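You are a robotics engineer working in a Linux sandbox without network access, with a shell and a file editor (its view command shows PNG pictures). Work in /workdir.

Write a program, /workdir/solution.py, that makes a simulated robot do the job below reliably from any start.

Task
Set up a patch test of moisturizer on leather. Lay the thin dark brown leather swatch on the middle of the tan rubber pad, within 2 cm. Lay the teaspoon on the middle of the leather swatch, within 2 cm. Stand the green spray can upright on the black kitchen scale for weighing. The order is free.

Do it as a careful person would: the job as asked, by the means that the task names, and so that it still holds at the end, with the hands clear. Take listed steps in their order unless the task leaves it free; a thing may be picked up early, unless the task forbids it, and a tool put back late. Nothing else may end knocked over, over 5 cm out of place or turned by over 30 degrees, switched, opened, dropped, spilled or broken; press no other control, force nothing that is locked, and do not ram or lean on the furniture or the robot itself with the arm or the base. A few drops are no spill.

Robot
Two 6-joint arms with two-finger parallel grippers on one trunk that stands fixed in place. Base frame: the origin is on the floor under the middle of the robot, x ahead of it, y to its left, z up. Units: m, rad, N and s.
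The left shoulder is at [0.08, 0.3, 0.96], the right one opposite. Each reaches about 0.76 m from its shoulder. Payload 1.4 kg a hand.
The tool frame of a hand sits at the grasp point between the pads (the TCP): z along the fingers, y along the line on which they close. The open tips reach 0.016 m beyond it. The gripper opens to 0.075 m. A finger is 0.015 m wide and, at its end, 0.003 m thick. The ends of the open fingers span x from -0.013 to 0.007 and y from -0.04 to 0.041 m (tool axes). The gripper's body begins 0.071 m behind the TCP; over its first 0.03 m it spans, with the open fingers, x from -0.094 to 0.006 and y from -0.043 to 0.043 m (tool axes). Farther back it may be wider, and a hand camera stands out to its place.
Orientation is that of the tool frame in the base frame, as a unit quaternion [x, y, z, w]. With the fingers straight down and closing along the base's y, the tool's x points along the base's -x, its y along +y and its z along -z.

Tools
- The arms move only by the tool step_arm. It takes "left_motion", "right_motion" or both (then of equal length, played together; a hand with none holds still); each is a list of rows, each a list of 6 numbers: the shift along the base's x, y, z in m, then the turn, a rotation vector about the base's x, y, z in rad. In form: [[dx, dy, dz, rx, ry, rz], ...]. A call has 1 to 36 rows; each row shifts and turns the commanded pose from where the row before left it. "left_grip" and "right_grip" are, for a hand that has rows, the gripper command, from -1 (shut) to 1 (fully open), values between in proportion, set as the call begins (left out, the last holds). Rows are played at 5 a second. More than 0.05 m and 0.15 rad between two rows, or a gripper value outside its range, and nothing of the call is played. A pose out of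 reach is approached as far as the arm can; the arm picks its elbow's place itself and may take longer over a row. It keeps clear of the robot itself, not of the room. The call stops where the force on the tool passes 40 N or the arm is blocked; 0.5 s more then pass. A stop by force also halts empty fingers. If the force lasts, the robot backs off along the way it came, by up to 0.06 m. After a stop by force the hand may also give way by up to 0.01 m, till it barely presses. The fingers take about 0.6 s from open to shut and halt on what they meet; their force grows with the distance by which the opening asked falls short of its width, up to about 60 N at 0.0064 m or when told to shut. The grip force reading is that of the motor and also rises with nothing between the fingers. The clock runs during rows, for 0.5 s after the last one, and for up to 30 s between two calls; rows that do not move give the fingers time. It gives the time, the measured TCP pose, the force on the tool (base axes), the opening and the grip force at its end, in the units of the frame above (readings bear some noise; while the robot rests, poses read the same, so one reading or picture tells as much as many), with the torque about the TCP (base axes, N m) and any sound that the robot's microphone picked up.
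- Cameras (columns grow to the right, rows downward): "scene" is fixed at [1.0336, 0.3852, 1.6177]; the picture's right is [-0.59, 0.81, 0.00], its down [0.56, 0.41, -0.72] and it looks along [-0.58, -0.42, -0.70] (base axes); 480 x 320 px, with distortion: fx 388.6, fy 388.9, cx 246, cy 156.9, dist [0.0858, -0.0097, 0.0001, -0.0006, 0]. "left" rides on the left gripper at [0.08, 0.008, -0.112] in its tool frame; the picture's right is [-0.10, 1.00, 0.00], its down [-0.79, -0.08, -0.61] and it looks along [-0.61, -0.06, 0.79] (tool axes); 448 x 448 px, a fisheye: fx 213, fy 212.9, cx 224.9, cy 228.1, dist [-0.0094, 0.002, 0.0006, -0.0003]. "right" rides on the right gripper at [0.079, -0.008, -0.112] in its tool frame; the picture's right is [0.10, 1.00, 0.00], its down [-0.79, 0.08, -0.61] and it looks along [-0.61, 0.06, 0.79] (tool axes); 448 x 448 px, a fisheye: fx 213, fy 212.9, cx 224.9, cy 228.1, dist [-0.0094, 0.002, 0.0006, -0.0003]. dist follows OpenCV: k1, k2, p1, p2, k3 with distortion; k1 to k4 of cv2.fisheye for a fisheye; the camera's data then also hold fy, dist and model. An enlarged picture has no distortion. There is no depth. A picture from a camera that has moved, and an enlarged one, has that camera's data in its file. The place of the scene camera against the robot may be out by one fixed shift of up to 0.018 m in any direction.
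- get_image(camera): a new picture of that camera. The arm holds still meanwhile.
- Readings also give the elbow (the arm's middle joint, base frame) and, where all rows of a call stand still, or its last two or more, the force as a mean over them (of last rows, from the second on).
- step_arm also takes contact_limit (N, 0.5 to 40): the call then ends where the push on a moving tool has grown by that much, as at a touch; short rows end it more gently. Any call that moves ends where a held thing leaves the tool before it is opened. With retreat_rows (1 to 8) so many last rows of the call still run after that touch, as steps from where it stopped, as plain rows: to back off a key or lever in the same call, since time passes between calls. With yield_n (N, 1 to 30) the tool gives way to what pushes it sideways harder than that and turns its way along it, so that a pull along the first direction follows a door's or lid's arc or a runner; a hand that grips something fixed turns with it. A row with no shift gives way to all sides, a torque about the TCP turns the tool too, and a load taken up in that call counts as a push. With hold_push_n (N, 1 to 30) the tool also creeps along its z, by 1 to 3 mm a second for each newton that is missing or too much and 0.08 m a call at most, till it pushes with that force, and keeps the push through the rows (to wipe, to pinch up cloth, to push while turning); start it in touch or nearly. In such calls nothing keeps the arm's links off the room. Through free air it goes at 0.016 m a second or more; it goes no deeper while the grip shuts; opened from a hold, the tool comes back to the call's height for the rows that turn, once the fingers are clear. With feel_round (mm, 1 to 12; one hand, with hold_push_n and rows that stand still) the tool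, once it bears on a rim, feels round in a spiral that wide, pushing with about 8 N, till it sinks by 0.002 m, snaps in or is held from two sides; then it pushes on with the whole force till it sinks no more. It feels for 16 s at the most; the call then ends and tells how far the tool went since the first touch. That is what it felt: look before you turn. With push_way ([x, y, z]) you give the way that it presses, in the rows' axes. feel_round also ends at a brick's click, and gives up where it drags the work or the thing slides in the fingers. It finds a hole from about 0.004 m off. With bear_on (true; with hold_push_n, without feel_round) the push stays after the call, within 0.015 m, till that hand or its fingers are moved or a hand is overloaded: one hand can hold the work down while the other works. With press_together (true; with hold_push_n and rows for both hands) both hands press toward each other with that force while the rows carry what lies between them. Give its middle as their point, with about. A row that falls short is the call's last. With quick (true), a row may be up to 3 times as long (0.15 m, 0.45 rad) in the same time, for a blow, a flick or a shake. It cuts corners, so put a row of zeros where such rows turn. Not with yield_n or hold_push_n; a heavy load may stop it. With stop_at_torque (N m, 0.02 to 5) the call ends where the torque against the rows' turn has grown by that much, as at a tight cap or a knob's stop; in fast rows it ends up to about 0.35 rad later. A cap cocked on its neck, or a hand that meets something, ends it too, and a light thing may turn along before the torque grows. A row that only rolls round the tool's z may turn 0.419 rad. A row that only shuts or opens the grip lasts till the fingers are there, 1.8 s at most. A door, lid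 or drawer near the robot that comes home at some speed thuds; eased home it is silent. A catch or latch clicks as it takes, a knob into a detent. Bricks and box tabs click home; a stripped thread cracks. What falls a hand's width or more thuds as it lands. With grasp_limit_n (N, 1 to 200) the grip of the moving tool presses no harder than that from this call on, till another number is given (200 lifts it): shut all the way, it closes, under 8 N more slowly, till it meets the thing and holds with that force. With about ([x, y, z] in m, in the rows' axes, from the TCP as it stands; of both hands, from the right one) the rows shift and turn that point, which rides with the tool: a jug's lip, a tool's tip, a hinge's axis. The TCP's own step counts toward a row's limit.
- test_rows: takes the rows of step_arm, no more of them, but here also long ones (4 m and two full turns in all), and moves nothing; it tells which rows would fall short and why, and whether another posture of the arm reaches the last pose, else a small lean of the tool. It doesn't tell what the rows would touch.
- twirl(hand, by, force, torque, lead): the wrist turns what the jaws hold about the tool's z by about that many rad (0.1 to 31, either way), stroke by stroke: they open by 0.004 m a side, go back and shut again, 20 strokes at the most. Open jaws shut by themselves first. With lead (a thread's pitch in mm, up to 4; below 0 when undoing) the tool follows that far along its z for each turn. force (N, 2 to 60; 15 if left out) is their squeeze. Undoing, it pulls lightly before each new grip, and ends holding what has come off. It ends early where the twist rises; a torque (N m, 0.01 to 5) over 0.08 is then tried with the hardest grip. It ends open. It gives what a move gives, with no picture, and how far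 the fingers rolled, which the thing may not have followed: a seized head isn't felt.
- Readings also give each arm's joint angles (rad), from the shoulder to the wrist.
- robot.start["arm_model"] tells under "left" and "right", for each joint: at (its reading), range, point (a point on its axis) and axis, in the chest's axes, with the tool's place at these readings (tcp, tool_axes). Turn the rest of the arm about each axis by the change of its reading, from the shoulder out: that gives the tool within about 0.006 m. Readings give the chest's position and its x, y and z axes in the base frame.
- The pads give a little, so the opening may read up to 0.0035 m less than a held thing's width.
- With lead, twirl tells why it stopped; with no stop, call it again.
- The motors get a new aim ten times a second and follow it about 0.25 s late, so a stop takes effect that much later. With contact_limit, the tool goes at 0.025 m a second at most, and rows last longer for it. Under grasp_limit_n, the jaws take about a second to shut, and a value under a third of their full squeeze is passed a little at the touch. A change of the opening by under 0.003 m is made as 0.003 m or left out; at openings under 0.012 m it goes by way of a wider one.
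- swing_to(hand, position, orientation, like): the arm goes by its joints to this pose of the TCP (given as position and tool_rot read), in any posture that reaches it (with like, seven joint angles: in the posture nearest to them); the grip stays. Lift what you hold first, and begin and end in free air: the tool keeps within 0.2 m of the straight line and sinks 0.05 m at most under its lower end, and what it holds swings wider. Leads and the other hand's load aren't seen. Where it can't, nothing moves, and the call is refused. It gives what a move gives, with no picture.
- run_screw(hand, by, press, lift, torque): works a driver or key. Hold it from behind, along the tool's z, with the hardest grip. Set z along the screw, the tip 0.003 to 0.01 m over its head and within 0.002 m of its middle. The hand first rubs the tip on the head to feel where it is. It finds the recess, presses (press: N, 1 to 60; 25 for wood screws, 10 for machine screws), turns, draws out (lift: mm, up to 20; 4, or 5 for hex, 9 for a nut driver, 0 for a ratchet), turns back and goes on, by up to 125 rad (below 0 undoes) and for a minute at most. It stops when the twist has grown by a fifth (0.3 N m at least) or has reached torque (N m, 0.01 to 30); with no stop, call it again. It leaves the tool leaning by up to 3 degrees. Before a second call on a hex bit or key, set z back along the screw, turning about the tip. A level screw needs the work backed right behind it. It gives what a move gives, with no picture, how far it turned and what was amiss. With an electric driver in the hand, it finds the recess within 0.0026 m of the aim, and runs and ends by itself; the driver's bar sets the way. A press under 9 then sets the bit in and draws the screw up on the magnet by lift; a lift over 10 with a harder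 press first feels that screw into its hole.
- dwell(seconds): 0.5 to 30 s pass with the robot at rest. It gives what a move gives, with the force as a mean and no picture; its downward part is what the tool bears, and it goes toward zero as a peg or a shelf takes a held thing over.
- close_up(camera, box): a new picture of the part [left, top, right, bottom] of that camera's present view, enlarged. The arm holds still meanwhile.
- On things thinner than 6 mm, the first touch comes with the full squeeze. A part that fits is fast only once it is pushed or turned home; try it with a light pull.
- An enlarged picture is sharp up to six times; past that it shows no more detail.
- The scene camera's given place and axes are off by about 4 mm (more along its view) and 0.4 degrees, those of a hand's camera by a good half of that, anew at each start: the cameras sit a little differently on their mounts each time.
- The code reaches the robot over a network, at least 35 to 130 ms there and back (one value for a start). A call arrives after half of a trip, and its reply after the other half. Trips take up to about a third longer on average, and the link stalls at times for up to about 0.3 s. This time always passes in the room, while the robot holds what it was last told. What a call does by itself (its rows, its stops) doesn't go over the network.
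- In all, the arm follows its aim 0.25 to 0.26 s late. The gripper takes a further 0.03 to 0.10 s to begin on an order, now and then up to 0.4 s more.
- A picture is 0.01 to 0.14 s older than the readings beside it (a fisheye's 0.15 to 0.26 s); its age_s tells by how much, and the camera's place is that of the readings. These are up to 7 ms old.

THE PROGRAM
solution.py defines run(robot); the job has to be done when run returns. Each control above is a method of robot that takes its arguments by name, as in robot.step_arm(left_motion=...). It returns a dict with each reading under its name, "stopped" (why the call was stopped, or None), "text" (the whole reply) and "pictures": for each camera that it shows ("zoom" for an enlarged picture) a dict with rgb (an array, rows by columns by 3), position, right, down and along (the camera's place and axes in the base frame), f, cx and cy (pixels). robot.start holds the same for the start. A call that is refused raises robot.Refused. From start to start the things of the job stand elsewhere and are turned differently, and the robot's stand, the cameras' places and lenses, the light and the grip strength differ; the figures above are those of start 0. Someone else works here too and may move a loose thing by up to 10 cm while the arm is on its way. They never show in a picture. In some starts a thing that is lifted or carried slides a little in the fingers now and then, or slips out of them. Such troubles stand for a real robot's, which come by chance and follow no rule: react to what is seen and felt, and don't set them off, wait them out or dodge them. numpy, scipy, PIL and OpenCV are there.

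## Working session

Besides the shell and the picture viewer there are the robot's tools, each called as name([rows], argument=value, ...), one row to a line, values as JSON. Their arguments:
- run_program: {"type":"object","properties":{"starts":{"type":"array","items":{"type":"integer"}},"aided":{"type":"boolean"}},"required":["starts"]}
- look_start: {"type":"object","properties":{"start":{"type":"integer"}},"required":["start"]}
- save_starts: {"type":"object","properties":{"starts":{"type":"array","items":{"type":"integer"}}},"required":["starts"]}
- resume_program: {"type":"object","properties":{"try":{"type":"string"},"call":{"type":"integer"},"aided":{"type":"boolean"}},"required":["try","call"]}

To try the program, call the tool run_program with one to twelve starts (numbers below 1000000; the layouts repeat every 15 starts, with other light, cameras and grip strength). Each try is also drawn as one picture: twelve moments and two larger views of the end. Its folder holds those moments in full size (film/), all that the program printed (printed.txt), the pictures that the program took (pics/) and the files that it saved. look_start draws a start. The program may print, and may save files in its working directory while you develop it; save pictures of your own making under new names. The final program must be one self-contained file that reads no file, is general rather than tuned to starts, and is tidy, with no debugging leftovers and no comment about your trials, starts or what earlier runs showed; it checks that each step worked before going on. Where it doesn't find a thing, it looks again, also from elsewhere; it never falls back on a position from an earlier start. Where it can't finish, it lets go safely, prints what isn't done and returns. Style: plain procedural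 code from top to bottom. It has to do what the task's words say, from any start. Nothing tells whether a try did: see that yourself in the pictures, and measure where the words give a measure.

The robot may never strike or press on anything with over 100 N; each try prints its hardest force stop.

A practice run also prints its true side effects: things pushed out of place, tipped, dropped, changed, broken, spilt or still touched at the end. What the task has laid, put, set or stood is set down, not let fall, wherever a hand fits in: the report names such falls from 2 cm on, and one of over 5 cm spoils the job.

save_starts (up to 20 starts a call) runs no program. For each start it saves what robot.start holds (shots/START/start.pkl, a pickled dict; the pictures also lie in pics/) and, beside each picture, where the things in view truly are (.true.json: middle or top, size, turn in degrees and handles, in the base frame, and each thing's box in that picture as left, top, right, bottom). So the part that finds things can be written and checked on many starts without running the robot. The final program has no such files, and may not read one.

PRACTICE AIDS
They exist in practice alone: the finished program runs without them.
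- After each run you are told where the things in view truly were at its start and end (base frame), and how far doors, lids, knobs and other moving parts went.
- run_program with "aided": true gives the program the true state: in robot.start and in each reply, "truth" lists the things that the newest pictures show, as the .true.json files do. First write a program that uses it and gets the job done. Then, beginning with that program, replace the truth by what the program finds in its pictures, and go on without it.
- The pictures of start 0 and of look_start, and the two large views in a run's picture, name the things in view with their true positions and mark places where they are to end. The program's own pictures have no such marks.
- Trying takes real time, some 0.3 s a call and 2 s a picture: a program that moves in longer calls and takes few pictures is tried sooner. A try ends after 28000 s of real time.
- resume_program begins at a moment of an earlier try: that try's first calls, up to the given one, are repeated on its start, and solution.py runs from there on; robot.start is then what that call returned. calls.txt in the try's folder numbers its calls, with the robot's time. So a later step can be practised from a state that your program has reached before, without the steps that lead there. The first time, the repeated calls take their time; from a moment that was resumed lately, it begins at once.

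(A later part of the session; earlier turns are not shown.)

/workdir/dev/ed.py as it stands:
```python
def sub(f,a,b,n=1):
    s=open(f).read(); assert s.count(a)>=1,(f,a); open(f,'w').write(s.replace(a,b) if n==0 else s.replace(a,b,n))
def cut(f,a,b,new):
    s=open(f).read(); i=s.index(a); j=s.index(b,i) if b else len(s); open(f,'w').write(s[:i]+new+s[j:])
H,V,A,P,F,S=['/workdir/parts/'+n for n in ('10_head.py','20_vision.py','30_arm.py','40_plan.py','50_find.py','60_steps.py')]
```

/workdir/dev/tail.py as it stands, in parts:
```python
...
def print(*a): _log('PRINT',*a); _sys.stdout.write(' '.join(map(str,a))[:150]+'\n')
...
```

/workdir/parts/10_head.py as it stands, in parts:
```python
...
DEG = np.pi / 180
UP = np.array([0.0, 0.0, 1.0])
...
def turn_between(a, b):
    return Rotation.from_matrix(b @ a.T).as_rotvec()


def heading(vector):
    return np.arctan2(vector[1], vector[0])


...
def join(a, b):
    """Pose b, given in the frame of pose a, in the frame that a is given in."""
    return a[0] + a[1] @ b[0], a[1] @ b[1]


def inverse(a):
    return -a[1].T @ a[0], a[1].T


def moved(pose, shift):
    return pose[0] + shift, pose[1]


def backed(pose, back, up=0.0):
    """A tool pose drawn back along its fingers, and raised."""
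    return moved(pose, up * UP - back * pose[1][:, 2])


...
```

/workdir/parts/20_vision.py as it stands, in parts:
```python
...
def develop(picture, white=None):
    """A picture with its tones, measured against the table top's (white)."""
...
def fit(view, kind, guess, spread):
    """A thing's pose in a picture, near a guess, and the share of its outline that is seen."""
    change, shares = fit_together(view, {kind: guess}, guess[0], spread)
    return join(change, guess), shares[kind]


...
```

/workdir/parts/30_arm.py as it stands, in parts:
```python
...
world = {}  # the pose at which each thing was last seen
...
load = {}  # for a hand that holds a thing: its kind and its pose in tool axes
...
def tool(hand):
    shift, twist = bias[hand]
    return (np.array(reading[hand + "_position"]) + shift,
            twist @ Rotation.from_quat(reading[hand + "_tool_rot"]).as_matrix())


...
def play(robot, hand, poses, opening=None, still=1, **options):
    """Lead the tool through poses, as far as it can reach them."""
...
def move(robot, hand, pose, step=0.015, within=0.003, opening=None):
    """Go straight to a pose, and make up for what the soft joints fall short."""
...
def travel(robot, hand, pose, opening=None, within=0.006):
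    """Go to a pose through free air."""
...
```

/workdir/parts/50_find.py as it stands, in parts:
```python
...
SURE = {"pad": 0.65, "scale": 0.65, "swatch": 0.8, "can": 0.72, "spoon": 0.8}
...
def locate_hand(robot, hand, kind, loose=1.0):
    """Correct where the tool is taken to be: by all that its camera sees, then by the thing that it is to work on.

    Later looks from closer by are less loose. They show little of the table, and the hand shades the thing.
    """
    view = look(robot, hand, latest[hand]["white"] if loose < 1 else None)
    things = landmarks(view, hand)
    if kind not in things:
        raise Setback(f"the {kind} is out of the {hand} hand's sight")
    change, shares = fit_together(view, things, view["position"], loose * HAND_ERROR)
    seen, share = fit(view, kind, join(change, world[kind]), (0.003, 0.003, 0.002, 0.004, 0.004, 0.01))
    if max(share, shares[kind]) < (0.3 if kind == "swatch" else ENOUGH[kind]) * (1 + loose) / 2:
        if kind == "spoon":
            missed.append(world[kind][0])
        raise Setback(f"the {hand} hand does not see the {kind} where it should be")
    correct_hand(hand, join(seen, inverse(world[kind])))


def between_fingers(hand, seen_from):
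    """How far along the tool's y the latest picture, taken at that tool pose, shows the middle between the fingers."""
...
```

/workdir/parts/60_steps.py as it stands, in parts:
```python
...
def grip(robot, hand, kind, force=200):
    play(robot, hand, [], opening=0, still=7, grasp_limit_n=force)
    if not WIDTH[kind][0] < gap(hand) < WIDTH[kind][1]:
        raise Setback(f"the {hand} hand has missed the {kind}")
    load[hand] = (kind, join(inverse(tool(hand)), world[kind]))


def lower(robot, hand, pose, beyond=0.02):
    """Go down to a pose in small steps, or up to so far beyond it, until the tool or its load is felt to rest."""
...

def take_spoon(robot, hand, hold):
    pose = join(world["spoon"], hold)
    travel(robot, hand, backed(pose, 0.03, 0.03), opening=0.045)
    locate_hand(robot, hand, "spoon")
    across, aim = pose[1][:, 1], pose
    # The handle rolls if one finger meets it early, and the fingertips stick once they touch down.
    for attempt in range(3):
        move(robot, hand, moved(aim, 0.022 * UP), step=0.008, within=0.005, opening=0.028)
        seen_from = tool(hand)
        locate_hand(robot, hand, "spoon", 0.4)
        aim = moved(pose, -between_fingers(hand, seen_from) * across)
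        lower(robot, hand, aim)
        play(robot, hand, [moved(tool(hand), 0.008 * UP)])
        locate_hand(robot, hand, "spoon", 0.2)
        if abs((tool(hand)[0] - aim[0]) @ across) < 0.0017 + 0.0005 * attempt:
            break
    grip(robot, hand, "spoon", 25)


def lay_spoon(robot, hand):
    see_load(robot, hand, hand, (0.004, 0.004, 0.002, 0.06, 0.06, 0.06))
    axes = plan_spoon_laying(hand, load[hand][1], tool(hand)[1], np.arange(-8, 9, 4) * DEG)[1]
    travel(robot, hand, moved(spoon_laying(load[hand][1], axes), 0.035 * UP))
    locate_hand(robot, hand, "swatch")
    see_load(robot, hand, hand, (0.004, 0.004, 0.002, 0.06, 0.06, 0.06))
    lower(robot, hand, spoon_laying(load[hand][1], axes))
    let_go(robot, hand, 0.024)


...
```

```bash
cd /workdir && cat dev/job.sh; cat dev/build.sh; ls dev; ls runs | tail -12; cat runs/023_start81/printed.txt | head -40; grep -c . runs/023_start81/log.txt
```

```text
#!/bin/bash
# job.sh RUN n-th job, max lines, kinds whose truth is shown
awk -v k=$2 '/^JOB/{n++} n==k' /workdir/runs/$1/log.txt | grep -v "survey>\|park>\|confirm>" | awk -v t="${4:-can}" '!/TRUE/ || $2 ~ t' | sed 's/ z=[0-9.]*//; s/ t[0-9.]* / /; s/take_[a-z]*>//; s/stand_can>//; s/lay_[a-z]*>//; s/; the commanded.*//' | cut -c1-${5:-135} | head -${3:-60}
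#!/bin/bash
# build.sh [final | 'dict(...)']
cd /workdir; cat parts/*.py > solution.py
if [ "$1" != final ]; then echo "_CFG=${1:-dict()}" >> solution.py; cat dev/tail.py >> solution.py; fi
python3 -m py_compile solution.py; rm -rf __pycache__
build.sh
cam.py
can_views.pkl
ed.py
exp_drag.py
fits.py
job.sh
jobs.sh
kin.py
lg.sh
m.png
m0.png
m1.png
main_collect.py
mont.py
mot.py
pinch.py
spD.pkl
spfits.pkl
spoon_neg.pkl
spoon_set.pkl
spset.pkl
spset.py
t1.py
t10.py
t11.py
t12.py
t13.py
t14.py
t15.py
t16.py
t17.py
t18.py
t2.py
t22.py
t23.py
t24.py
t25.py
t26.py
t27.py
t28.py
t29.py
t3.py
t30.py
t31.py
t4.py
t5.py
t6.py
t7.py
t8.py
t9.py
tab.py
tail.py
022_start76
022_start77
022_start78
022_start79
023_start75
023_start77
023_start80
023_start81
023_start82
023_start83
023_start84
023_start85
the spoon has slipped out of the left hand
the left hand does not see the spoon where it should be
the left hand does not see the spoon where it should be
the left hand does not see the spoon where it should be
the left hand does not see the spoon where it should be
the left hand does not see the spoon where it should be
the left hand does not see the spoon where it should be
the left hand does not see the spoon where it should be
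the left hand does not see the spoon where it should be
the left hand does not see the spoon where it should be
Not done: the spoon on the swatch
244
```

```bash
cd /workdir && dev/job.sh 023_start81 3 30 spoon 170; cat dev/fits.py; cat dev/tail.py 2>/dev/null | head -150
```

```text
JOB spoon {'pad': '[430 96 914]', 'scale': '[704 -97 914]', 'swatch': '[430 95 926]', 'pot': '[452 -116 914]', 'can': '[457 -285 914]', 'spoon': '[453 207 914]'}
c71 travel l n10 d=[138 -131 -96] p=[434 221 988] F=[-4.4, 1.0, -2.3] gap=0.0448/0.0 
  fit#45 hand locate_hand pad=0.83 scale=0.25 swatch=0.88 can=0.68 spoon=0.35 at [356 280 1064] d=[16 -2 -1] rot=[ 0.5 -0.2 -4.2]
  fit#46 hand locate_hand spoon=0.35 at [465 198 912] d=[1 -0 -1] rot=[ 0.   0.  -0.5]
PRINT the left hand does not see the spoon where it should be
c73  l n3 d=[0 0 0] p=[435 220 988] F=[-5.04, 1.06, -2.48] gap=0.0688/0.1 
c74 withdraw>move l n9 d=[-18 13 81] p=[419 231 1068] F=[-3.3, -0.8, -3.4] gap=0.0688/0.1 
  fit#47 zoom find>measure>fit_either_way pad=0.83 at [421 89 905] d=[-9 -7 -9] rot=[0. 0. 0.]
  fit#48 zoom find>measure>fit_either_way scale=0.77 at [687 -123 888] d=[-17 -26 -26] rot=[ 0.  0. -0.]
  fit#49 zoom find>measure>fit_either_way swatch=0.93 at [419 87 915] d=[-10 -8 -11] rot=[0.  0.  0.3]
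  fit#50 zoom find>measure>fit_either_way swatch=0.88 at [415 84 911] d=[-4 -3 -4] rot=[ 0.   0.  -0.9]
  fit#51 zoom find>measure>fit_either_way can=0.89 at [461 -280 918] d=[4 5 4] rot=[ 0.   0.  -1.4]
  fit#52 zoom find>measure>fit_either_way spoon=0.98 at [455 207 915] d=[1 -0 1] rot=[-0.1  4.8 -4. ]
  fit#53 zoom find>measure>fit_either_way spoon=0.59 at [459 205 913] d=[4 -2 -1] rot=[  9.4 -10.6  -1.7]
import sys,glob,pickle
for f in ('parts/10_head.py','parts/20_vision.py'): exec(open('/workdir/'+f).read())
ims=[]; H=400
for a in sys.argv[1:]:
    run,ids=a.split(':'); F=pickle.load(open(f'/workdir/runs/{run}/fits.pkl','rb'))
    for i in ([n for n,f in enumerate(F) if f['view'].get('model') and f['spread'][0]>.01] if ids=='hand' else map(int,ids.split(','))):
        f=F[i]; v=f['view']; im=v['rgb'][...,::-1].copy()
        for k,g in f['things'].items():
            for p,c in ((g,(0,0,255)),(join(f['change'],g),(0,255,0))):
                for u in project(v,outline(v,k,p,70)[0]): cv2.circle(im,(int(round(u[0])),int(round(u[1]))),0,c,-1)
        im=im[:H]; im=cv2.copyMakeBorder(im,0,H-im.shape[0],0,480-im.shape[1],0)
        cv2.putText(im,f"{run[-7:]} #{i} "+' '.join(f'{k[:4]} {q:.2f}' for k,q in f['shares'].items()),(4,14),0,.45,(0,255,255),1); ims.append(im)
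c=min(3,len(ims))
while len(ims)%c: ims.append(ims[0]*0)
cv2.imwrite('/workdir/dev/m.png',np.vstack([np.hstack(ims[i:i+c]) for i in range(0,len(ims),c)]))

# ---- development logging ----
import sys as _sys, pickle as _pickle, traceback as _tb
_LOG=open('log.txt','w'); _FITS=[]; _T={}
_NAME={'pad':'silicone swatch pad','swatch':'dry leather swatch','can':'aloe moisturizer spray','scale':'kitchen scale pan','spoon':'teaspoon','pot':'cotton bud pot'}
def _log(*a): _LOG.write(' '.join(str(x) for x in a)+'\n'); _LOG.flush()
def _mm(v): return '['+' '.join(f'{x*1e3:.0f}' for x in v)+']'
def _who():
    n=[f.name for f in _tb.extract_stack()[:-2] if not f.name.startswith(('_','<')) and f.name not in('run','play','fit','dropping','do_job','bring','carry')]
    return '>'.join(n[-3:])
_fit0=fit_together
def fit_together(view,things,pivot,spread):
    c,s=_fit0(view,things,pivot,spread); cam={'fisheye':'hand','radial':'scene',None:'zoom'}[view.get('model')]
    if cam!='scene':
        p=c[0]+c[1]@pivot
        _log(f'  fit#{len(_FITS)} {cam} {_who()}',*[f'{k}={q:.2f}' for k,q in s.items()],f'at {_mm(p)} d={_mm(p-pivot)} rot={np.round(turn_between(np.eye(3),c[1])/DEG,1)}')
        _FITS.append(dict(view={k:v for k,v in view.items() if k!='tone'},things=dict(things),pivot=pivot,spread=spread,change=c,shares=s,who=_who()))
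    return c,s
_bf0=between_fingers
def between_fingers(h,p):
    r=_bf0(h,p); _log('  between',round(r*1e3,1)); return r
class _R:
    def __init__(s,r):
        s._r=r; s.start=dict(r.start); s.Refused=r.Refused; s.n=0
        if 'scene' not in s.start.get('pictures',{}): s.start['pictures']=r.get_image(camera='scene')['pictures']
        s.rng=np.random.default_rng(int(s.start['pictures']['scene']['rgb'].sum())+_CFG.get('seed',0)); s.drop=list(_CFG.get('drop',()))
    def dropping(s,f,k):
        h=[h for h in BASE if h+'_motion' in k][0]
        if h in load and load[h][0]=='can' and 'topple' in s.drop and _who().endswith('travel'):
            s.drop.remove('topple'); a=heading(tool(h)[1][:,2])+s.rng.uniform(-1.2,1.2); w=np.cross(UP,level(a))*0.12; _log('TOPPLE',a)
            f(**{h+'_motion':[[*map(float,level(a)*0.012-0.004*UP),*map(float,w)]]*3}); f(**{h+'_motion':[[0]*6]*4,h+'_grip':1})
            f(**{h+'_motion':[[*map(float,-level(a)*0.01+0.025*UP),0,0,0]]*4})
            r=f(**{h+'_motion':[[0]*6]*4,h+'_grip':-1}); r['stopped']='test drop'; return r
        if h in load and load[h][0] in s.drop and _who().endswith('travel') and len(k[h+'_motion'])>6:
            kind=load[h][0]; s.drop.remove(kind); rows=k[h+'_motion']; n=1+int(s.rng.uniform(*_CFG.get('when',(0,1)))*(len(rows)-4))
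            f(**{h+'_motion':rows[:n]}); _log('DROP',kind,n,len(rows))
            f(**{h+'_motion':rows[n:n+2],h+'_grip':2*(gap(h)+{'can':0.004,'swatch':0.07,'spoon':0.008}[kind])/OPEN-1})
            r=f(**{h+'_motion':[[0]*6]*4,h+'_grip':-1}); r['stopped']='test drop'; return r
        return f(**k)
    def __getattr__(s,n):
        f=getattr(s._r,n)
        def _g(**k):
            r=s.dropping(f,k) if n=='step_arm' else f(**k); s.n+=1
            if n=='step_arm':
                for h in BASE:
                    if h+'_motion' in k:
                        m=np.array(k[h+'_motion']); ex=[l for l in r['text'].split('\n') if not l.startswith(('left_','right_','chest','clock')) and 'allow a turn' not in l]
                        _log(f"c{s.n} t{r['clock']} {_who()} {h[0]} n{len(m)} d={_mm(m.sum(0)[:3])} p={_mm(np.array(r[h+'_position'])+bias[h][0])} z={r[h+'_position'][2]:.4f} F={r.get(h+'_mean force',r[h+'_wrist_force'])} gap={r[h+'_finger_gap']}/{r[h+'_finger_force']}",r['stopped'] or '',*ex)
            for t in r.get('truth') or []:
                for kk,nn in _NAME.items():
                    if t['name']==nn:
                        v=(t.get('centre',t.get('top')),t.get('yaw'),t.get('tilt'),t.get('foot_top_z'))
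                        if _T.get(kk)!=v: _T[kk]=v; _log('    TRUE',kk,*v)
            return r
        return _g
_run0=run
_job0=do_job
class _End(BaseException): pass
def do_job(robot,kind):
    _log('JOB',kind,{k:_mm(v[0]) for k,v in world.items()})
    if kind in _CFG.get('stop',()): raise _End()
    _job0(robot,kind)
def print(*a): _log('PRINT',*a); _sys.stdout.write(' '.join(map(str,a))[:150]+'\n')
def run(robot):
    for k in _CFG.get('skip',()): PLACE.pop(k)
    try: _run0(_R(robot))
    except _End: pass
    except Exception:
        _log(_tb.format_exc()); _sys.stdout.write(_tb.format_exc()[-300:])
    finally:
        _log('bias',{h:(_mm(b[0])) for h,b in bias.items()})
        _pickle.dump(_FITS,open('fits.pkl','wb'))
```

```bash
cd /workdir && grep "fit#.*spoon\|TRUE spoon\|PRINT" runs/023_start81/log.txt | cut -c1-170 | sed -n 1,50p; python3 dev/fits.py 023_start81:45,46,52
```

```text
    TRUE spoon [0.449, 0.321, 0.921] 0.0 0 [0.914, 0.928]
  fit#5 zoom find>measure>fit_either_way spoon=1.00 at [438 324 912] d=[-3 1 -2] rot=[2.  0.6 5.4]
  fit#6 zoom find>measure>fit_either_way spoon=0.40 at [435 327 914] d=[-3 3 2] rot=[11.3 -6.  -7. ]
  fit#9 hand take_swatch>locate_hand pad=0.83 scale=0.56 swatch=0.59 can=0.97 spoon=0.00 at [211 -25 1054] d=[8 4 -2] rot=[ 2.1 -2.1 -2.1]
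  fit#16 hand lay_swatch>locate_hand pad=0.87 scale=0.50 spoon=0.41 at [239 141 1027] d=[-1 -11 -3] rot=[ 0.5 -0.4  1. ]
  fit#27 zoom find>measure>fit_either_way spoon=1.00 at [439 324 913] d=[-1 -1 -1] rot=[ 1.8 -0.6  0.4]
  fit#28 zoom find>measure>fit_either_way spoon=0.39 at [434 327 916] d=[-5 3 3] rot=[  7.4 -11.2  -4.7]
  fit#29 hand take_spoon>locate_hand pad=0.80 scale=0.37 swatch=0.90 spoon=0.93 at [303 335 1075] d=[-3 5 7] rot=[ 1.5  0.1 -3.5]
  fit#30 hand take_spoon>locate_hand spoon=0.93 at [437 326 919] d=[1 -0 -2] rot=[ 0.   0.  -0.3]
  fit#31 hand take_spoon>locate_hand pad=0.73 scale=0.45 swatch=0.84 spoon=0.90 at [317 328 1029] d=[-1 1 1] rot=[-0.2  0.   0.3]
  fit#32 hand take_spoon>locate_hand spoon=0.94 at [441 326 913] d=[3 -0 -2] rot=[ 0.   0.  -0.3]
  fit#33 hand take_spoon>locate_hand pad=0.71 scale=0.44 swatch=0.77 spoon=0.95 at [317 328 1008] d=[-1 1 1] rot=[-0.2  0.1  0.1]
  fit#34 hand take_spoon>locate_hand spoon=0.95 at [441 326 913] d=[1 0 -1] rot=[ 0.  -0.  -0.1]
    TRUE spoon [0.449, 0.317, 0.921] 2.0 18 [0.91, 0.933]
    TRUE spoon [0.446, 0.318, 0.95] 2.0 18 [0.937, 0.964]
    TRUE spoon [0.448, 0.319, 0.955] 2.0 18 [0.942, 0.968]
  fit#35 hand lay_spoon>see_load spoon=0.61 at [430 318 967] d=[-0 -4 0] rot=[ 0.6 -3.2  0. ]
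    TRUE spoon [0.466, 0.205, 0.925] -34.0 5 [0.912, 0.939]
PRINT the spoon has slipped out of the left hand
  fit#41 zoom find>measure>fit_either_way spoon=0.13 at [436 152 944] d=[-11 -8 17] rot=[ 6.9 -2.7 -0.2]
  fit#42 zoom find>measure>fit_either_way spoon=0.13 at [436 144 949] d=[1 -7 5] rot=[-1.5 -1.9  0.6]
  fit#43 zoom find>measure>fit_either_way spoon=0.98 at [457 209 917] d=[-2 -1 3] rot=[-0.2  5.2 -2.5]
  fit#44 zoom find>measure>fit_either_way spoon=0.60 at [461 206 915] d=[4 -3 -2] rot=[  9.4 -10.   -1.8]
  fit#45 hand take_spoon>locate_hand pad=0.83 scale=0.25 swatch=0.88 can=0.68 spoon=0.35 at [356 280 1064] d=[16 -2 -1] rot=[ 0.5 -0.2 -4.2]
  fit#46 hand take_spoon>locate_hand spoon=0.35 at [465 198 912] d=[1 -0 -1] rot=[ 0.   0.  -0.5]
PRINT the left hand does not see the spoon where it should be
  fit#52 zoom find>measure>fit_either_way spoon=0.98 at [455 207 915] d=[1 -0 1] rot=[-0.1  4.8 -4. ]
  fit#53 zoom find>measure>fit_either_way spoon=0.59 at [459 205 913] d=[4 -2 -1] rot=[  9.4 -10.6  -1.7]
  fit#54 hand take_spoon>locate_hand pad=0.83 scale=0.36 swatch=0.89 can=0.64 spoon=0.28 at [352 277 1066] d=[15 -3 -2] rot=[ 0.4 -0.5 -4.1]
  fit#55 hand take_spoon>locate_hand spoon=0.30 at [465 197 912] d=[1 -0 -0] rot=[ 0.   0.  -0.7]
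PRINT the left hand does not see the spoon where it should be
  fit#61 zoom find>measure>fit_either_way spoon=0.98 at [455 207 915] d=[1 1 1] rot=[-0.1  4.6 -3.9]
  fit#62 zoom find>measure>fit_either_way spoon=0.59 at [457 206 913] d=[2 -1 -1] rot=[ 4.9 -8.  -0.7]
  fit#63 hand take_spoon>locate_hand pad=0.88 scale=0.30 swatch=0.87 can=0.62 spoon=0.34 at [355 280 1067] d=[15 -2 -1] rot=[ 0.6 -0.4 -4.2]
  fit#64 hand take_spoon>locate_hand spoon=0.35 at [463 199 913] d=[-1 1 -1] rot=[ 0.  -0.  -0.8]
PRINT the left hand does not see the spoon where it should be
  fit#70 zoom find>measure>fit_either_way spoon=0.98 at [455 207 915] d=[1 -0 1] rot=[-0.8  4.2 -3.4]
  fit#71 zoom find>measure>fit_either_way spoon=0.61 at [461 203 913] d=[6 -3 -2] rot=[  8.  -10.   -3.1]
  fit#72 hand take_spoon>locate_hand pad=0.84 scale=0.27 swatch=0.87 can=0.63 spoon=0.28 at [355 278 1065] d=[16 -2 -1] rot=[ 0.5 -0.2 -4.1]
  fit#73 hand take_spoon>locate_hand spoon=0.30 at [463 199 912] d=[-1 1 -1] rot=[ 0.  -0.  -0.7]
PRINT the left hand does not see the spoon where it should be
  fit#79 zoom find>measure>fit_either_way spoon=0.99 at [455 207 914] d=[1 0 0] rot=[-0.   4.5 -3.8]
  fit#80 zoom find>measure>fit_either_way spoon=0.60 at [455 208 913] d=[1 1 -1] rot=[ 8.8 -9.2 -2.6]
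  fit#81 hand take_spoon>locate_hand pad=0.83 scale=0.29 swatch=0.89 can=0.57 spoon=0.29 at [358 277 1064] d=[15 -3 -1] rot=[ 0.5 -0.5 -4.1]
  fit#82 hand take_spoon>locate_hand spoon=0.31 at [463 199 913] d=[-1 1 -1] rot=[ 0.   0.  -0.5]
PRINT the left hand does not see the spoon where it should be
  fit#88 zoom find>measure>fit_either_way spoon=0.99 at [455 207 915] d=[1 0 1] rot=[-0.1  4.6 -4. ]
  fit#89 zoom find>measure>fit_either_way spoon=0.61 at [459 204 912] d=[4 -3 -2] rot=[  8.9 -11.5  -0.3]
  fit#90 hand take_spoon>locate_hand pad=0.88 scale=0.29 swatch=0.88 can=0.61 spoon=0.30 at [357 279 1067] d=[15 -2 -0] rot=[ 0.5 -0.5 -4.2]
  fit#91 hand take_spoon>locate_hand spoon=0.35 at [464 199 912] d=[-0 1 -2] rot=[ 0.   0.  -0.7]
```

View /workdir/dev/m.png

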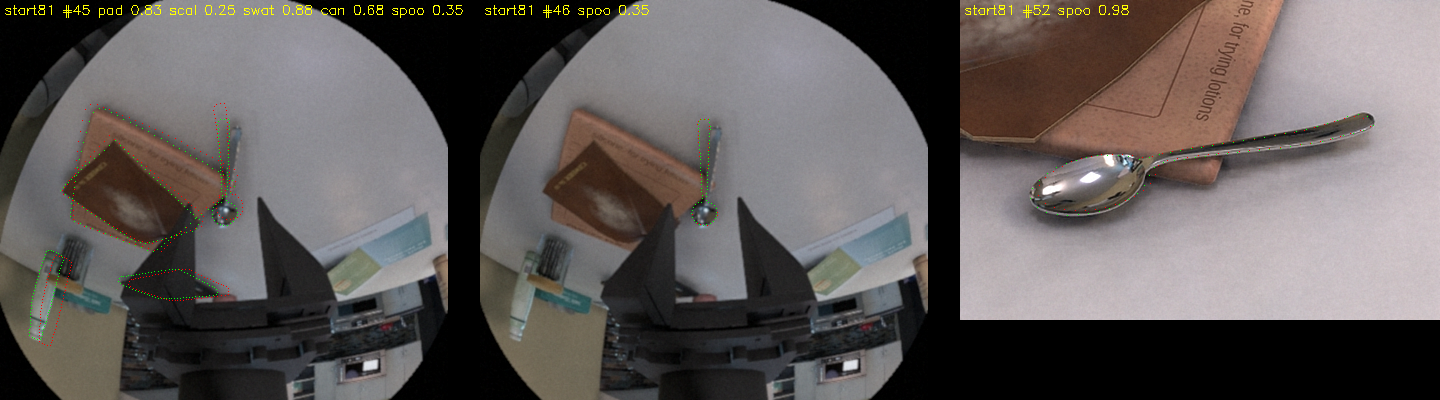

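```bash
cd /workdir && cat dev/ed.py; cat > dev/t32.py <<'E'
import sys,pickle,time
for f in ('parts/10_head.py','parts/20_vision.py'): exec(open('/workdir/'+f).read())
for a in sys.argv[1:]:
    run,ids=a.split(':'); F=pickle.load(open(f'/workdir/runs/{run}/fits.pkl','rb'))
    for i in map(int,ids.split(',')):
        f=F[i]; v=develop(f['view'],f['view']['white']); g=f['things']['spoon']
        for sp in [(0.003,0.003,0.002,0.004,0.004,0.01),(0.005,0.005,0.004,0.1,0.1,0.08),(0.003,0.003,0.003,0.06,0.06,0.06)]:
            t=time.time(); p,s=fit(v,'spoon',g,sp)
            print(i,sp,round(s,2),np.round((p[0]-g[0])*1e3),np.round(turn_between(g[1],p[1])/DEG,1),'heading',round(heading(p[1][:,0])/DEG),'rise',round(np.arcsin(p[1][2,0])/DEG,1),round(time.time()-t,1))
E
python3 dev/t32.py 023_start81:46,55,64,73,30,32,34
```

```text
def sub(f,a,b,n=1):
    s=open(f).read(); assert s.count(a)>=1,(f,a); open(f,'w').write(s.replace(a,b) if n==0 else s.replace(a,b,n))
def cut(f,a,b,new):
    s=open(f).read(); i=s.index(a); j=s.index(b,i) if b else len(s); open(f,'w').write(s[:i]+new+s[j:])
H,V,A,P,F,S=['/workdir/parts/'+n for n in ('10_head.py','20_vision.py','30_arm.py','40_plan.py','50_find.py','60_steps.py')]
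46 (0.003, 0.003, 0.002, 0.004, 0.004, 0.01) 0.35 [ 1. -0. -1.] [ 0.   0.  -0.5] heading -33 rise -0.1 0.2
46 (0.005, 0.005, 0.004, 0.1, 0.1, 0.08) 0.75 [ 6.  0. -0.] [ 4.3  1.  -5.4] heading -38 rise -3.4 0.2
46 (0.003, 0.003, 0.003, 0.06, 0.06, 0.06) 0.71 [ 2.  3. -1.] [ 1.1 -1.4 -5.8] heading -38 rise 0.5 0.2
55 (0.003, 0.003, 0.002, 0.004, 0.004, 0.01) 0.3 [ 1. -0. -0.] [ 0.   0.  -0.7] heading -33 rise 0.2 0.2
55 (0.005, 0.005, 0.004, 0.1, 0.1, 0.08) 0.74 [ 7.  0. -0.] [ 3.1  2.3 -5.5] heading -38 rise -3.4 0.2
55 (0.003, 0.003, 0.003, 0.06, 0.06, 0.06) 0.71 [5. 1. 1.] [ 2.3  2.6 -5.5] heading -38 rise -3.2 0.2
64 (0.003, 0.003, 0.002, 0.004, 0.004, 0.01) 0.35 [-1.  1. -1.] [ 0.  -0.  -0.8] heading -33 rise 0.1 0.2
64 (0.005, 0.005, 0.004, 0.1, 0.1, 0.08) 0.76 [ 6.  0. -1.] [ 4.8  0.7 -5.7] heading -38 rise -3.3 0.2
64 (0.003, 0.003, 0.003, 0.06, 0.06, 0.06) 0.72 [4. 1. 0.] [ 2.9  2.4 -5.6] heading -38 rise -3.5 0.2
73 (0.003, 0.003, 0.002, 0.004, 0.004, 0.01) 0.3 [-1.  1. -1.] [ 0.  -0.  -0.7] heading -33 rise -0.1 0.2
73 (0.005, 0.005, 0.004, 0.1, 0.1, 0.08) 0.69 [ 2.  4. -3.] [-0.5 -2.6 -6.5] heading -39 rise 2.4 0.2
73 (0.003, 0.003, 0.003, 0.06, 0.06, 0.06) 0.68 [ 2.  4. -2.] [-0.3 -1.3 -6.1] heading -38 rise 1.1 0.2
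30 (0.003, 0.003, 0.002, 0.004, 0.004, 0.01) 0.93 [ 1. -0. -2.] [ 0.   0.  -0.3] heading -3 rise -0.2 0.2
30 (0.005, 0.005, 0.004, 0.1, 0.1, 0.08) 0.94 [ 2. -0. -3.] [-0.7  1.  -0.6] heading -3 rise -1.1 0.2
30 (0.003, 0.003, 0.003, 0.06, 0.06, 0.06) 0.94 [ 1. -0. -2.] [-0.1  1.2 -0.6] heading -3 rise -1.3 0.2
32 (0.003, 0.003, 0.002, 0.004, 0.004, 0.01) 0.94 [ 3. -0. -2.] [ 0.   0.  -0.3] heading 1 rise -0.1 0.2
32 (0.005, 0.005, 0.004, 0.1, 0.1, 0.08) 0.96 [ 4.  0. -4.] [ 2.3 -0.4 -0.3] heading 1 rise 0.4 0.2
32 (0.003, 0.003, 0.003, 0.06, 0.06, 0.06) 0.96 [ 3. -0. -2.] [ 1.2  0.4 -0.4] heading 1 rise -0.5 0.2
34 (0.003, 0.003, 0.002, 0.004, 0.004, 0.01) 0.95 [ 1.  0. -1.] [ 0.  -0.  -0.1] heading 1 rise -0.1 0.2
34 (0.005, 0.005, 0.004, 0.1, 0.1, 0.08) 0.95 [ 4.  0. -3.] [ 1.9 -1.   0.1] heading 1 rise 0.9 0.2
34 (0.003, 0.003, 0.003, 0.06, 0.06, 0.06) 0.95 [ 2.  0. -2.] [ 1.1 -0.4  0. ] heading 1 rise 0.3 0.2
```

```bash
cd /workdir && python3 - <<'E'
exec(open('dev/ed.py').read())
sub(F,'''    if max(share, shares[kind]) < (0.3''','''    if kind == "spoon" and share < SURE[kind]:
        propped, better = fit(view, kind, seen, (0.004, 0.004, 0.003, 0.06, 0.06, 0.07))
        if better > max(share + 0.12, 0.6):
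            seen, share, world[kind] = propped, better, join(inverse(change), propped)
    if max(share, shares[kind]) < (0.3''')
cut(S,'def take_spoon','def lay_spoon','''def take_spoon(robot, hand, hold):
    travel(robot, hand, backed(join(world["spoon"], hold), 0.03, 0.03), opening=0.045)
    locate_hand(robot, hand, "spoon")
    # The handle rolls if one finger meets it early, and the fingertips stick once they touch down.
    for attempt in range(3):
        move(robot, hand, moved(join(world["spoon"], hold), 0.022 * UP), step=0.008, within=0.005, opening=0.028)
        seen_from = tool(hand)
        locate_hand(robot, hand, "spoon", 0.4)
        aside = (-between_fingers(hand, seen_from) * np.array([0, 1, 0]), np.eye(3))
        lower(robot, hand, join(join(world["spoon"], hold), aside))
        play(robot, hand, [moved(tool(hand), 0.008 * UP)])
        locate_hand(robot, hand, "spoon", 0.2)
        if abs(join(inverse(join(world["spoon"], hold)), tool(hand))[0][1] - aside[0][1]) < 0.0017 + 0.0005 * attempt:
            break
    grip(robot, hand, "spoon", 25)


''')
E
dev/build.sh "dict(drop=['spoon'],when=(0.2,1.0),skip=['can'])"
```

```text
(no output)
```

run_program(starts=[81,86,87,88,89,90], aided=true)

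```text
start 81: the program ran to its end; ended at 154 s after 133 calls; force stops 0; side effects: none; picture: runs/024_start81/film.png
truly, at the start (base frame, m): dry leather swatch middle [0.46, -0.12, 1.01], turned -90.0 degrees; silicone swatch pad middle [0.438, 0.092, 0.92], turned 22.0 degrees; teaspoon middle [0.449, 0.321, 0.921], turned 0.0 degrees; aloe moisturizer spray middle [0.462, -0.291, 1.009], turned 63.0 degrees; kitchen scale pan top [0.714, -0.082, 0.932], turned 0.0 degrees; aloe spray collar middle [0.462, -0.291, 1.111], turned to 0.0 degrees (shut 0.0, open 35.0); aloe spray button middle [0.462, -0.291, 1.126], slid to -0.0 (shut 0.0, open 0.004); cotton bud pot middle [0.46, -0.12, 0.961], turned -90.0 degrees
truly, at the end (base frame, m): dry leather swatch middle [0.434, 0.09, 0.927], turned -87.0 degrees; silicone swatch pad middle [0.437, 0.089, 0.92], turned 22.0 degrees; teaspoon middle [0.434, 0.092, 0.935], turned 9.0 degrees; aloe moisturizer spray middle [0.462, -0.291, 1.009], turned 63.0 degrees; kitchen scale pan top [0.714, -0.082, 0.932], turned 0.0 degrees; aloe spray collar middle [0.462, -0.291, 1.111], turned to 0.0 degrees (shut 0.0, open 35.0); aloe spray button middle [0.462, -0.291, 1.126], slid to -0.0 (shut 0.0, open 0.004); cotton bud pot middle [0.46, -0.12, 0.962], turned -90.0 degrees; envelope middle [0.695, 0.335, 0.914], its own corners [[0.605, 0.43, 0.914], [0.687, 0.204, 0.917], [0.785, 0.24, 0.917], [0.703, 0.466, 0.914]], 100% lying open
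truly, parts that move: aloe spray collar turns from 0 (shut) to 35 (open) degrees: 0 at the start, 0 to 0 on the way, 0 at the end; aloe spray button slides from 0 (shut) to 4 (open) mm: -0 at the start, -0 to -0 on the way, -0 at the end; kitchen scale tare button slides from 0 (shut) to 2 (open) mm: -0 at the start, -0 to -0 on the way, -0 at the end
the spoon has slipped out of the left hand

start 86: the program ran to its end; ended at 132 s after 115 calls; force stops 0; side effects: none; picture: runs/024_start86/film.png
truly, at the start (base frame, m): dry leather swatch middle [0.61, -0.17, 1.01], turned -90.0 degrees; silicone swatch pad middle [0.552, 0.13, 0.92], turned 92.0 degrees; teaspoon middle [0.526, 0.309, 0.921], turned 0.0 degrees; aloe moisturizer spray middle [0.559, -0.279, 1.009], turned 1.0 degrees; kitchen scale pan top [0.796, -0.132, 0.932], turned 0.0 degrees; cotton bud pot middle [0.61, -0.17, 0.961], turned -90.0 degrees; aloe spray collar middle [0.559, -0.279, 1.111], turned to 0.0 degrees (shut 0.0, open 35.0); aloe spray button middle [0.559, -0.279, 1.126], slid to -0.0 (shut 0.0, open 0.004)
truly, at the end (base frame, m): dry leather swatch middle [0.551, 0.129, 0.927], turned -70.0 degrees; silicone swatch pad middle [0.552, 0.13, 0.92], turned 92.0 degrees; teaspoon middle [0.55, 0.13, 0.935], turned -3.0 degrees; aloe moisturizer spray middle [0.559, -0.279, 1.009], turned 1.0 degrees; kitchen scale pan top [0.796, -0.132, 0.932], turned 0.0 degrees; aloe spray collar middle [0.559, -0.279, 1.111], turned to 0.0 degrees (shut 0.0, open 35.0); aloe spray button middle [0.559, -0.279, 1.126], slid to -0.0 (shut 0.0, open 0.004); cotton bud pot middle [0.61, -0.17, 0.962], turned -90.0 degrees
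truly, parts that move: aloe spray collar turns from 0 (shut) to 35 (open) degrees: 0 at the start, 0 to 0 on the way, 0 at the end; aloe spray button slides from 0 (shut) to 4 (open) mm: -0 at the start, -0 to -0 on the way, -0 at the end; kitchen scale tare button slides from 0 (shut) to 2 (open) mm: -0 at the start, -0 to -0 on the way, -0 at the end
the spoon has slipped out of the left hand

start 87: the program ran to its end; ended at 138 s after 121 calls; force stops 0; side effects: none; picture: runs/024_start87/film.png
truly, at the start (base frame, m): dry leather swatch middle [0.61, -0.07, 1.01], turned -90.0 degrees; silicone swatch pad middle [0.54, 0.207, 0.92], turned 152.0 degrees; teaspoon middle [0.588, 0.42, 0.921], turned 0.0 degrees; aloe moisturizer spray middle [0.646, -0.329, 1.009], turned 152.0 degrees; kitchen scale pan top [0.761, -0.032, 0.932], turned 0.0 degrees; cotton bud pot middle [0.61, -0.07, 0.961], turned -90.0 degrees; aloe spray collar middle [0.646, -0.329, 1.111], turned to 0.0 degrees (shut 0.0, open 35.0); aloe spray button middle [0.646, -0.329, 1.126], slid to -0.0 (shut 0.0, open 0.004); kitchen scale middle [0.761, -0.05, 0.923], turned 0.0 degrees
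truly, at the end (base frame, m): dry leather swatch middle [0.539, 0.209, 0.927], turned -58.0 degrees; silicone swatch pad middle [0.54, 0.207, 0.92], turned 152.0 degrees; teaspoon middle [0.545, 0.212, 0.935], turned 9.0 degrees; aloe moisturizer spray middle [0.646, -0.329, 1.009], turned 152.0 degrees; kitchen scale pan top [0.761, -0.032, 0.932], turned 0.0 degrees; aloe spray collar middle [0.646, -0.329, 1.111], turned to 0.0 degrees (shut 0.0, open 35.0); aloe spray button middle [0.646, -0.329, 1.126], slid to -0.0 (shut 0.0, open 0.004); cotton bud pot middle [0.61, -0.07, 0.962], turned -90.0 degrees
truly, parts that move: aloe spray collar turns from 0 (shut) to 35 (open) degrees: 0 at the start, 0 to 0 on the way, 0 at the end; aloe spray button slides from 0 (shut) to 4 (open) mm: -0 at the start, -0 to -0 on the way, -0 at the end; kitchen scale tare button slides from 0 (shut) to 2 (open) mm: -0 at the start, -0 to -0 on the way, -0 at the end
the spoon has slipped out of the left hand

start 88: the program ran to its end; ended at 137 s after 125 calls; force stops 0; side effects: none; picture: runs/024_start88/film.png
truly, at the start (base frame, m): dry leather swatch middle [0.46, -0.07, 1.01], turned -90.0 degrees; silicone swatch pad middle [0.455, 0.137, 0.92], turned 102.0 degrees; teaspoon middle [0.459, 0.371, 0.921], turned 0.0 degrees; aloe moisturizer spray middle [0.41, -0.192, 1.009], turned -149.0 degrees; kitchen scale pan top [0.68, -0.065, 0.932], turned 0.0 degrees; aloe spray collar middle [0.41, -0.192, 1.111], turned to 0.0 degrees (shut 0.0, open 35.0); aloe spray button middle [0.41, -0.192, 1.126], slid to -0.0 (shut 0.0, open 0.004); cotton bud pot middle [0.46, -0.07, 0.961], turned -90.0 degrees; envelope middle [0.695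, 0.385, 0.914], its own corners [[0.605, 0.48, 0.914], [0.687, 0.254, 0.917], [0.785, 0.29, 0.917], [0.703, 0.516, 0.914]], 100% lying open
truly, at the end (base frame, m): dry leather swatch middle [0.453, 0.132, 0.927], turned -67.0 degrees; silicone swatch pad middle [0.455, 0.137, 0.92], turned 101.0 degrees; teaspoon middle [0.452, 0.131, 0.935], turned -10.0 degrees; aloe moisturizer spray middle [0.41, -0.192, 1.009], turned -149.0 degrees; kitchen scale pan top [0.68, -0.065, 0.932], turned 0.0 degrees; aloe spray collar middle [0.41, -0.192, 1.111], turned to 0.0 degrees (shut 0.0, open 35.0); aloe spray button middle [0.41, -0.192, 1.126], slid to -0.0 (shut 0.0, open 0.004); cotton bud pot middle [0.46, -0.07, 0.962], turned -90.0 degrees; envelope middle [0.695, 0.385, 0.914], its own corners [[0.605, 0.48, 0.914], [0.687, 0.254, 0.917], [0.785, 0.29, 0.917], [0.703, 0.516, 0.914]], 100% lying open
truly, parts that move: aloe spray collar turns from 0 (shut) to 35 (open) degrees: 0 at the start, 0 to 0 on the way, 0 at the end; aloe spray button slides from 0 (shut) to 4 (open) mm: -0 at the start, -0 to -0 on the way, -0 at the end; kitchen scale tare button slides from 0 (shut) to 2 (open) mm: -0 at the start, -0 to -0 on the way, -0 at the end
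the spoon has slipped out of the left hand

start 89: the program ran to its end; ended at 216 s after 192 calls; force stops 0; side effects: none; picture: runs/024_start89/film.png
truly, at the start (base frame, m): dry leather swatch middle [0.46, -0.22, 1.01], turned -90.0 degrees; silicone swatch pad middle [0.466, -0.006, 0.92], turned 126.0 degrees; teaspoon middle [0.483, 0.19, 0.921], turned 0.0 degrees; aloe moisturizer spray middle [0.444, -0.46, 1.009], turned 70.0 degrees; kitchen scale pan top [0.68, -0.231, 0.932], turned 0.0 degrees; aloe spray collar middle [0.444, -0.46, 1.111], turned to 0.0 degrees (shut 0.0, open 35.0); aloe spray button middle [0.444, -0.46, 1.126], slid to -0.0 (shut 0.0, open 0.004); cotton bud pot middle [0.46, -0.22, 0.961], turned -90.0 degrees; envelope middle [0.695, 0.235, 0.914], its own corners [[0.605, 0.33, 0.914], [0.687, 0.104, 0.917], [0.785, 0.14, 0.917], [0.703, 0.366, 0.914]], 100% lying open
truly, at the end (base frame, m): dry leather swatch middle [0.463, -0.012, 0.927], turned -69.0 degrees; silicone swatch pad middle [0.466, -0.009, 0.92], turned 126.0 degrees; teaspoon middle [0.458, -0.012, 0.936], turned -6.0 degrees; aloe moisturizer spray middle [0.444, -0.46, 1.009], turned 70.0 degrees; kitchen scale pan top [0.68, -0.231, 0.932], turned 0.0 degrees; aloe spray collar middle [0.444, -0.46, 1.111], turned to 0.0 degrees (shut 0.0, open 35.0); aloe spray button middle [0.444, -0.46, 1.126], slid to -0.0 (shut 0.0, open 0.004); cotton bud pot middle [0.46, -0.22, 0.962], turned -90.0 degrees; kitchen scale middle [0.68, -0.249, 0.923], turned 0.0 degrees; envelope middle [0.695, 0.235, 0.914], its own corners [[0.605, 0.33, 0.914], [0.687, 0.104, 0.917], [0.785, 0.14, 0.917], [0.703, 0.366, 0.914]], 100%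 lying open
truly, parts that move: aloe spray collar turns from 0 (shut) to 35 (open) degrees: 0 at the start, 0 to 0 on the way, 0 at the end; aloe spray button slides from 0 (shut) to 4 (open) mm: -0 at the start, -0 to -0 on the way, -0 at the end; kitchen scale tare button slides from 0 (shut) to 2 (open) mm: -0 at the start, -0 to -0 on the way, -0 at the end
the spoon has slipped out of the left hand
the left arm was stopped: stopped in row 4 (left hand): the held thing left the tool; the commanded pose is now the measured one

start 90: the program ran to its end; ended at 125 s after 111 calls; force stops 0; side effects: none; picture: runs/024_start90/film.png
truly, at the start (base frame, m): dry leather swatch middle [0.61, -0.07, 1.01], turned -90.0 degrees; silicone swatch pad middle [0.522, 0.104, 0.92], turned 172.0 degrees; teaspoon middle [0.616, 0.264, 0.921], turned 0.0 degrees; aloe moisturizer spray middle [0.666, -0.235, 1.009], turned 87.0 degrees; kitchen scale pan top [0.744, -0.032, 0.932], turned 0.0 degrees; cotton bud pot middle [0.61, -0.07, 0.961], turned -90.0 degrees; aloe spray collar middle [0.666, -0.235, 1.111], turned to 0.0 degrees (shut 0.0, open 35.0); aloe spray button middle [0.666, -0.235, 1.126], slid to -0.0 (shut 0.0, open 0.004); kitchen scale middle [0.744, -0.05, 0.923], turned 0.0 degrees; kitchen scale tare button middle [0.799, -0.136, 0.933], slid to -0.0 (shut 0.0, open 0.002)
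truly, at the end (base frame, m): dry leather swatch middle [0.523, 0.106, 0.927], turned -66.0 degrees; silicone swatch pad middle [0.522, 0.104, 0.92], turned 172.0 degrees; teaspoon middle [0.529, 0.106, 0.935], turned -2.0 degrees; aloe moisturizer spray middle [0.666, -0.235, 1.009], turned 87.0 degrees; kitchen scale pan top [0.744, -0.032, 0.932], turned 0.0 degrees; aloe spray collar middle [0.666, -0.235, 1.111], turned to 0.0 degrees (shut 0.0, open 35.0); aloe spray button middle [0.666, -0.235, 1.126], slid to -0.0 (shut 0.0, open 0.004); cotton bud pot middle [0.61, -0.07, 0.962], turned -90.0 degrees
truly, parts that move: aloe spray collar turns from 0 (shut) to 35 (open) degrees: 0 at the start, 0 to 0 on the way, 0 at the end; aloe spray button slides from 0 (shut) to 4 (open) mm: -0 at the start, -0 to -0 on the way, -0 at the end; kitchen scale tare button slides from 0 (shut) to 2 (open) mm: -0 at the start, -0 to -0 on the way, -0 at the end
the spoon has slipped out of the left hand
```

```bash
cd /workdir && grep "TRUE spoon\|PRINT\|locate_hand spoon" runs/024_start81/log.txt | cut -c1-130 | sed -n 8,24p; dev/build.sh "dict(drop=['swatch'],when=(0.05,1.0),skip=['can','spoon'])"
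```

```text
PRINT the spoon has slipped out of the left hand
  fit#46 hand take_spoon>locate_hand spoon=0.89 at [463 213 912] d=[0 -0 -1] rot=[-0.  -0.  -0.3]
  fit#48 hand take_spoon>locate_hand spoon=0.94 at [451 221 913] d=[1 -1 -1] rot=[-0.  -0.  -0.2]
  fit#50 hand take_spoon>locate_hand spoon=0.94 at [451 223 913] d=[1 -0 -2] rot=[-0.  -0.   0.1]
  fit#52 hand take_spoon>locate_hand spoon=0.93 at [450 223 917] d=[0 -0 -1] rot=[-0. -0. -0.]
  fit#54 hand take_spoon>locate_hand spoon=0.95 at [452 222 913] d=[1 -1 -2] rot=[-0.  -0.  -0.1]
    TRUE spoon [0.46, 0.217, 0.921] -22.0 8 [0.912, 0.931]
    TRUE spoon [0.457, 0.218, 0.951] -22.0 9 [0.94, 0.961]
    TRUE spoon [0.459, 0.218, 0.96] -22.0 9 [0.95, 0.97]
    TRUE spoon [0.435, 0.093, 0.974] 8.0 8 [0.962, 0.986]
    TRUE spoon [0.436, 0.093, 0.966] 8.0 8 [0.955, 0.978]
    TRUE spoon [0.435, 0.093, 0.957] 8.0 8 [0.945, 0.969]
    TRUE spoon [0.434, 0.094, 0.95] 9.0 8 [0.937, 0.962]
    TRUE spoon [0.433, 0.093, 0.945] 9.0 8 [0.933, 0.958]
    TRUE spoon [0.434, 0.093, 0.944] 9.0 8 [0.931, 0.956]
    TRUE spoon [0.433, 0.092, 0.94] 9.0 8 [0.928, 0.952]
    TRUE spoon [0.433, 0.092, 0.936] 9.0 8 [0.925, 0.948]
```

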